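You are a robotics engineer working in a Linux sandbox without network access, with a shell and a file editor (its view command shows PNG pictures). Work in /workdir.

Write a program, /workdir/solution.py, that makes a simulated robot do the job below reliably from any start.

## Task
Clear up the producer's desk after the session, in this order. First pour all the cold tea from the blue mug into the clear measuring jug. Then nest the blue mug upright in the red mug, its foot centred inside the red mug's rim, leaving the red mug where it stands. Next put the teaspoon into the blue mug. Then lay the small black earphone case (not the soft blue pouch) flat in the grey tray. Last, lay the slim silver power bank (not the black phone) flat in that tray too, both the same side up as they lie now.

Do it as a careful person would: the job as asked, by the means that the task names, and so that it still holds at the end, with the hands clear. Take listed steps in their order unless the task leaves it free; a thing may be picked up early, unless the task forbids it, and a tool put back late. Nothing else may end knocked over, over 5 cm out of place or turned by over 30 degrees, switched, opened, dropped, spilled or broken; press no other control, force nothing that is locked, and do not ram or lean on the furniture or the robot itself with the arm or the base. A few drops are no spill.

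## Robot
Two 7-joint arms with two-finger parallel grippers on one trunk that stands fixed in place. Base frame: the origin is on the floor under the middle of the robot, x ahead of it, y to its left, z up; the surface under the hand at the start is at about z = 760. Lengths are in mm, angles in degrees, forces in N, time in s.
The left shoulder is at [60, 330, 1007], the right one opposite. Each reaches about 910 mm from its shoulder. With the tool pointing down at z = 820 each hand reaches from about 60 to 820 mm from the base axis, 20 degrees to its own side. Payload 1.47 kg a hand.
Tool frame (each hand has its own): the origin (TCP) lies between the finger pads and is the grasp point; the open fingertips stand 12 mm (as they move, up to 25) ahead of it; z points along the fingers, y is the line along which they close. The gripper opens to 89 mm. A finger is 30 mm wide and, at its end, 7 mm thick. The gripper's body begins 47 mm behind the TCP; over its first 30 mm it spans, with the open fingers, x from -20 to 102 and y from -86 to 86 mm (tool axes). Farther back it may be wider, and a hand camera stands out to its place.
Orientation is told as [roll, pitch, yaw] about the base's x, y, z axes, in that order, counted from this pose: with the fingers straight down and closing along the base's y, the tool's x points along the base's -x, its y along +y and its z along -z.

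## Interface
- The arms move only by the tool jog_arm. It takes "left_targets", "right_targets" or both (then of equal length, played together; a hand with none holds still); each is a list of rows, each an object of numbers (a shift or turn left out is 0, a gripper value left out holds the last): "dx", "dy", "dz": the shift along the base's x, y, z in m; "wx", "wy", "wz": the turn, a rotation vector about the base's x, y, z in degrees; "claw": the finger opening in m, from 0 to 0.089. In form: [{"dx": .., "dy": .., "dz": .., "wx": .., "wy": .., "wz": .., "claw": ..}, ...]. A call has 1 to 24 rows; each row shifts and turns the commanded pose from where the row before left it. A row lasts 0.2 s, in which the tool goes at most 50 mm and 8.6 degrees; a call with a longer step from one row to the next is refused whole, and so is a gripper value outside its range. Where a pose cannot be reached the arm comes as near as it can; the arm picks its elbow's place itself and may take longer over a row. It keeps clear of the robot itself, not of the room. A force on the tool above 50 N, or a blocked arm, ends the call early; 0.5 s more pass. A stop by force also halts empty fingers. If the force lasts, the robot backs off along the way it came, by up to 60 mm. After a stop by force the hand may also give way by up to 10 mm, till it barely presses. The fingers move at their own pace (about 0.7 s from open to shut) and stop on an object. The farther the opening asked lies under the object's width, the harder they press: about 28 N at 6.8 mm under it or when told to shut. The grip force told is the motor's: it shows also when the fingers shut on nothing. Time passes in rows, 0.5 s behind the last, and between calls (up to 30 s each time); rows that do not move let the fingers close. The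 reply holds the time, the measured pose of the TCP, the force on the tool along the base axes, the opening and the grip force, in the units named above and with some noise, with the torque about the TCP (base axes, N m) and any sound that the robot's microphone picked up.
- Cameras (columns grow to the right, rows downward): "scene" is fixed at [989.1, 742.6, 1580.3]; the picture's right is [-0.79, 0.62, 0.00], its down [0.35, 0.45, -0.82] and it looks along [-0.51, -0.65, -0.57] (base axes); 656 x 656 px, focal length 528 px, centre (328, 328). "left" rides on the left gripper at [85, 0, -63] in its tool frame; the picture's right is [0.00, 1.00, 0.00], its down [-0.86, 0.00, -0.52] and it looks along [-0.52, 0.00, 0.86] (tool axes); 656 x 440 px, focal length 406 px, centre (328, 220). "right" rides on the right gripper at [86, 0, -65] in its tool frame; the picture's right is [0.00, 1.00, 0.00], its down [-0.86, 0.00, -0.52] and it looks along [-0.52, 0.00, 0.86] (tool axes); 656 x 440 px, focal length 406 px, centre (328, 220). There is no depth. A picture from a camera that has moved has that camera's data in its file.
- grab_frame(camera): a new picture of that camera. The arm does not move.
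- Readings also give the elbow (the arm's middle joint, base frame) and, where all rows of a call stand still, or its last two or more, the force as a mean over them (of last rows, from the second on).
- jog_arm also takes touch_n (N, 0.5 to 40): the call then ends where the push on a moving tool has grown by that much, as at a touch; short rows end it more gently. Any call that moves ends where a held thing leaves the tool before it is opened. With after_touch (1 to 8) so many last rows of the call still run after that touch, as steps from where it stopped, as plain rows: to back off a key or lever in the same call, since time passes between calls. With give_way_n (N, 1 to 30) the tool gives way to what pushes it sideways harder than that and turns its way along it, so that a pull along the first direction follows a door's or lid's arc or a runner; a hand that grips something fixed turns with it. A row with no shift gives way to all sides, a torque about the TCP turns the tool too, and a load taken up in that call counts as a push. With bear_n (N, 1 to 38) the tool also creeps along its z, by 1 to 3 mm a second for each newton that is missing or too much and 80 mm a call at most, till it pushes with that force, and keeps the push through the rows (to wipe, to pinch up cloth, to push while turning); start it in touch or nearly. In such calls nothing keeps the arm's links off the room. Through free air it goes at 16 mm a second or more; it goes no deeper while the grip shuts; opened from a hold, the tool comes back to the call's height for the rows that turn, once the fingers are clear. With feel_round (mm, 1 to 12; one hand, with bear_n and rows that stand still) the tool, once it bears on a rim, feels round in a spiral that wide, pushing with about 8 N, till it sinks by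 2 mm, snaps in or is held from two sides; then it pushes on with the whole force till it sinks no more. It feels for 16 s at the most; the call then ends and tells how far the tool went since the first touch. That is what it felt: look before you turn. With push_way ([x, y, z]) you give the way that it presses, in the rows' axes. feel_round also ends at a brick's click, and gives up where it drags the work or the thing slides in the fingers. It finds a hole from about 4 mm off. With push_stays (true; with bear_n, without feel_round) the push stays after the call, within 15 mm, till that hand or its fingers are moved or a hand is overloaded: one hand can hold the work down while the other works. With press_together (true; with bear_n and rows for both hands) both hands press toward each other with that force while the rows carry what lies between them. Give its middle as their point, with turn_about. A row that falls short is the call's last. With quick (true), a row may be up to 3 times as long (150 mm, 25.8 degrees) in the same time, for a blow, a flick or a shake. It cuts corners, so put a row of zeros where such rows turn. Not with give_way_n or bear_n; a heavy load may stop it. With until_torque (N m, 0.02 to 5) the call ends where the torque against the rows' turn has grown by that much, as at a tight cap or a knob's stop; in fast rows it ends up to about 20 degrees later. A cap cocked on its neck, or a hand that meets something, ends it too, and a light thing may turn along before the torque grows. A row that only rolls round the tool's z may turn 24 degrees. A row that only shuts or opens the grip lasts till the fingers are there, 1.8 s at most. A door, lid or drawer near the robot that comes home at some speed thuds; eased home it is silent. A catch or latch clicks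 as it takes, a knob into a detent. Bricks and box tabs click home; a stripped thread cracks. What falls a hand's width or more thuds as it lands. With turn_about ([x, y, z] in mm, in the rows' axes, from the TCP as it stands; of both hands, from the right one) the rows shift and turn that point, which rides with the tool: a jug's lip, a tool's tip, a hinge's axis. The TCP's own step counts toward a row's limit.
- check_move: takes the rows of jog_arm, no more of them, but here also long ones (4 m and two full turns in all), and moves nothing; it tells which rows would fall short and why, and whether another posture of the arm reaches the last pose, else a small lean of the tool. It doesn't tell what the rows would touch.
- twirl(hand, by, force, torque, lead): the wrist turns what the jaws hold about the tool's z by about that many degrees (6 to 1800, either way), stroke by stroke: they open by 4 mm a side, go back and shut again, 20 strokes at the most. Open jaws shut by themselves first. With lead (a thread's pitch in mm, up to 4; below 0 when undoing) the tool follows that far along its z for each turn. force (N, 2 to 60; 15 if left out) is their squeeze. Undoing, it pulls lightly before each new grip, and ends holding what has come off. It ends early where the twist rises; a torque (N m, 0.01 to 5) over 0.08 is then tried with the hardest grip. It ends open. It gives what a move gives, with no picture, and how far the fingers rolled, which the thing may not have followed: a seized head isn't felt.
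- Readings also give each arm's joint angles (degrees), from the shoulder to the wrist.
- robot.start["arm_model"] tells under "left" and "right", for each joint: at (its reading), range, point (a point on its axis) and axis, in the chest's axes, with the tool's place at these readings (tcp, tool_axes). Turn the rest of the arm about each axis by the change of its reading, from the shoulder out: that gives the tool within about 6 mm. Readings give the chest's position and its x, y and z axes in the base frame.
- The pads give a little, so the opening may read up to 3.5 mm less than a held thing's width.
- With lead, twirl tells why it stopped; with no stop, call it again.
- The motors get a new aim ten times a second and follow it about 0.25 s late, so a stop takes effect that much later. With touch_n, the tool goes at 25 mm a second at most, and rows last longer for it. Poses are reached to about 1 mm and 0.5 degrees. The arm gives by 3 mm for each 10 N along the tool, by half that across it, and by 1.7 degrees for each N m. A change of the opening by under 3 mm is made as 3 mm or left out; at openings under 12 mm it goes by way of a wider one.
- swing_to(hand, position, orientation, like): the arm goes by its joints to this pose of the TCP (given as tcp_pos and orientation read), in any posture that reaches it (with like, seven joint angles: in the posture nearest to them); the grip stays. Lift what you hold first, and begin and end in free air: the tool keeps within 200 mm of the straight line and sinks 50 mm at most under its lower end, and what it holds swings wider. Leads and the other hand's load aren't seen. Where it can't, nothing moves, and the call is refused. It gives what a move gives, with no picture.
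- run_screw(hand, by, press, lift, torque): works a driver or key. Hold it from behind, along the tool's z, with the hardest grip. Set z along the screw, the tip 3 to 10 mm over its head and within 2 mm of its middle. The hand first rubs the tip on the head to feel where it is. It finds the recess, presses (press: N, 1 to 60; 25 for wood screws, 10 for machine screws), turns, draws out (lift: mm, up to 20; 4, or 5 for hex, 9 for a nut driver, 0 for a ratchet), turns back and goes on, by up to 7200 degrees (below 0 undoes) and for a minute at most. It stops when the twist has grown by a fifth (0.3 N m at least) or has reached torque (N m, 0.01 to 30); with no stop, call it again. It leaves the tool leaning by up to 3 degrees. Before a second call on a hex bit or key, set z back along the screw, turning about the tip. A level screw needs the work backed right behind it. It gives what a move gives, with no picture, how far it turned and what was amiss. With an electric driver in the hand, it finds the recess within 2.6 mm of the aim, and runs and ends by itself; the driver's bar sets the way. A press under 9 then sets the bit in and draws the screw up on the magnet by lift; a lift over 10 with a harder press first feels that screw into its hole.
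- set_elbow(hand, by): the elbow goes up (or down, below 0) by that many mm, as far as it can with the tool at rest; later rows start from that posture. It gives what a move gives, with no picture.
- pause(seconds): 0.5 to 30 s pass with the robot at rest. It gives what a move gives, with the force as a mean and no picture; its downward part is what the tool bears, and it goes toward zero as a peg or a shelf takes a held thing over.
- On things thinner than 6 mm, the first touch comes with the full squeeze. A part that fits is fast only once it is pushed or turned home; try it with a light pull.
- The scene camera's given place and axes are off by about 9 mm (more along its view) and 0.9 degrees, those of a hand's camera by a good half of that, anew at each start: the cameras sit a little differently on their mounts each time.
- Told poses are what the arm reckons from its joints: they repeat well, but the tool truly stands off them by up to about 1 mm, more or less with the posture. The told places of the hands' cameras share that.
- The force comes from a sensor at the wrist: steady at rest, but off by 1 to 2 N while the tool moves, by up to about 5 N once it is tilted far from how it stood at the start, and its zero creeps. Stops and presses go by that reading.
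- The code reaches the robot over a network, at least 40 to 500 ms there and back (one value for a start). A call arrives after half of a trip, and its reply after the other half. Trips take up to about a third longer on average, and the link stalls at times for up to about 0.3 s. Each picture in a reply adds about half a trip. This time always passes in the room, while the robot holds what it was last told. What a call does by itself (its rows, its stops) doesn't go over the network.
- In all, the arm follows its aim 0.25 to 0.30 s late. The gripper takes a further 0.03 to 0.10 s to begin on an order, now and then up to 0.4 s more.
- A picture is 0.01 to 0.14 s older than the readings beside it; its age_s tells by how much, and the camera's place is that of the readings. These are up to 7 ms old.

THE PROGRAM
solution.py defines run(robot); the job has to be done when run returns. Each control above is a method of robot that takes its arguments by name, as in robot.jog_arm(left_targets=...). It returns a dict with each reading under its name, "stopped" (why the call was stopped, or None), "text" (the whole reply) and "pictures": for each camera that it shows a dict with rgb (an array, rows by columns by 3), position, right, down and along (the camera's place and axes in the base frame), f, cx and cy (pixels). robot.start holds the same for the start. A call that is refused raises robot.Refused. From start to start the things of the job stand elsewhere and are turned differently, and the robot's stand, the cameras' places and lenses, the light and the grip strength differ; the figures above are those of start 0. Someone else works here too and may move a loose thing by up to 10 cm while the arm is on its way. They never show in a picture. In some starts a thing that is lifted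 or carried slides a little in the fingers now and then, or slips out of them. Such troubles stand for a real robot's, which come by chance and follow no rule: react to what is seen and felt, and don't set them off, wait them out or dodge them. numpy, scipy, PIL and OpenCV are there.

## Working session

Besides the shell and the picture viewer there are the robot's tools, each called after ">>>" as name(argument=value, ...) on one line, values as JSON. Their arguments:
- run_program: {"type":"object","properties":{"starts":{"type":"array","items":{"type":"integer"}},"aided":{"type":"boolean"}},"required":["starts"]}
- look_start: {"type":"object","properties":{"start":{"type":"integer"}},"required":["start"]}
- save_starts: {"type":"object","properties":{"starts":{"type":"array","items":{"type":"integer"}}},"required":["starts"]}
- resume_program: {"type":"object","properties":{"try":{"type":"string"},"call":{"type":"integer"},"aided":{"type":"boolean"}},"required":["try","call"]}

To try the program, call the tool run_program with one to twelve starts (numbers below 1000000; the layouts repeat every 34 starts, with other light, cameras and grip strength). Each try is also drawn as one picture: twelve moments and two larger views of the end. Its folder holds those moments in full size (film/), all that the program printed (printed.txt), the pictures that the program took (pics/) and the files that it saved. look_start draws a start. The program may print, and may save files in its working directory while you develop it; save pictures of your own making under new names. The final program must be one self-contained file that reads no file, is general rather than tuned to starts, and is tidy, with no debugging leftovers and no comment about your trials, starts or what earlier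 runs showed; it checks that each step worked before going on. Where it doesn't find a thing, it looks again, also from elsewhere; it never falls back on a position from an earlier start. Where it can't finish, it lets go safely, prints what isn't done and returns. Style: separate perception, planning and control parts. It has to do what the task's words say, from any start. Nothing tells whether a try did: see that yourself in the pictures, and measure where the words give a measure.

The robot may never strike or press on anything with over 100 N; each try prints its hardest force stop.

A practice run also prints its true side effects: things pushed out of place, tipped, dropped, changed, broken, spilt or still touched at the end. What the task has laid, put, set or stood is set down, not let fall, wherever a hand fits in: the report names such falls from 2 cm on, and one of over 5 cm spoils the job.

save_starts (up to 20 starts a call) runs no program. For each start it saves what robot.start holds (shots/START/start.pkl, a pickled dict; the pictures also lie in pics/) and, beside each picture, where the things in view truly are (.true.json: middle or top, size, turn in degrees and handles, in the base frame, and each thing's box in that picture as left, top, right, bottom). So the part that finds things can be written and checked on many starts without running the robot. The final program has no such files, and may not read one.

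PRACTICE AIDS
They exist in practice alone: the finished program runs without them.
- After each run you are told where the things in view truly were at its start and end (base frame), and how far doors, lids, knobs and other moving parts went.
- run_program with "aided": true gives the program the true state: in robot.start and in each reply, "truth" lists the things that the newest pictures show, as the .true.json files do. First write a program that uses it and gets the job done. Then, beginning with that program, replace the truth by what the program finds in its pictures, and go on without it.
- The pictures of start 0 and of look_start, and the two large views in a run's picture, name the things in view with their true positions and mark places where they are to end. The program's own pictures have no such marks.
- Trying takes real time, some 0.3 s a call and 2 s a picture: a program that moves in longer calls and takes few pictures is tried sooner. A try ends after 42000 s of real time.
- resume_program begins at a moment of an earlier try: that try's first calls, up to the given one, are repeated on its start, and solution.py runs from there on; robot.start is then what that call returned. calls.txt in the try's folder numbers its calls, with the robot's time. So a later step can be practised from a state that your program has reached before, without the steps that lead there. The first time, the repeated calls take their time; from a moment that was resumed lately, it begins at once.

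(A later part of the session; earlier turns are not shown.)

View /workdir/dev/v.png

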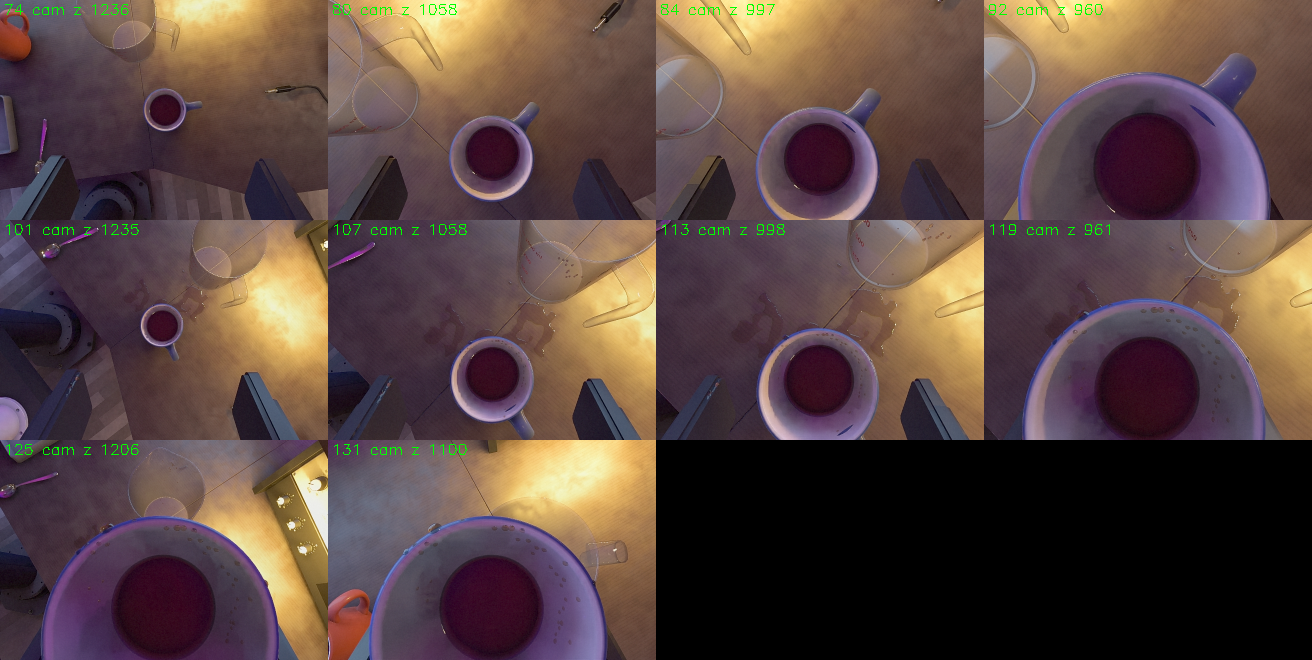

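```bash
cd /workdir && cmp solution.py runs/070_start216/solution.py && cmp solution.py dev/final_069.py && echo "tested file in place" && python dev/lint.py; grep -nE "open\(|pickle|truth|^import|^from" solution.py; rm -rf __pycache__
```

```text
tested file in place
used once: ['__post_init__']
long: []
[]
6:from dataclasses import dataclass, replace
7:from functools import cached_property, partial
8:from itertools import islice, product
10:import cv2
11:import numpy as np
12:from scipy import fft
13:from scipy.ndimage import gaussian_filter1d
14:from scipy.optimize import least_squares
15:from scipy.spatial.transform import Rotation
1445:    def open(self, opening):
1654:            arm.open(APPROACH_OPENING[thing])
1700:        arm.open(RELEASE_OPENING[thing])
1722:                arm.open(min(max(arm.opening, 30) + 12, FULL_OPENING))
1889:        arm.open(RELEASE_OPENING[SPOON])
```

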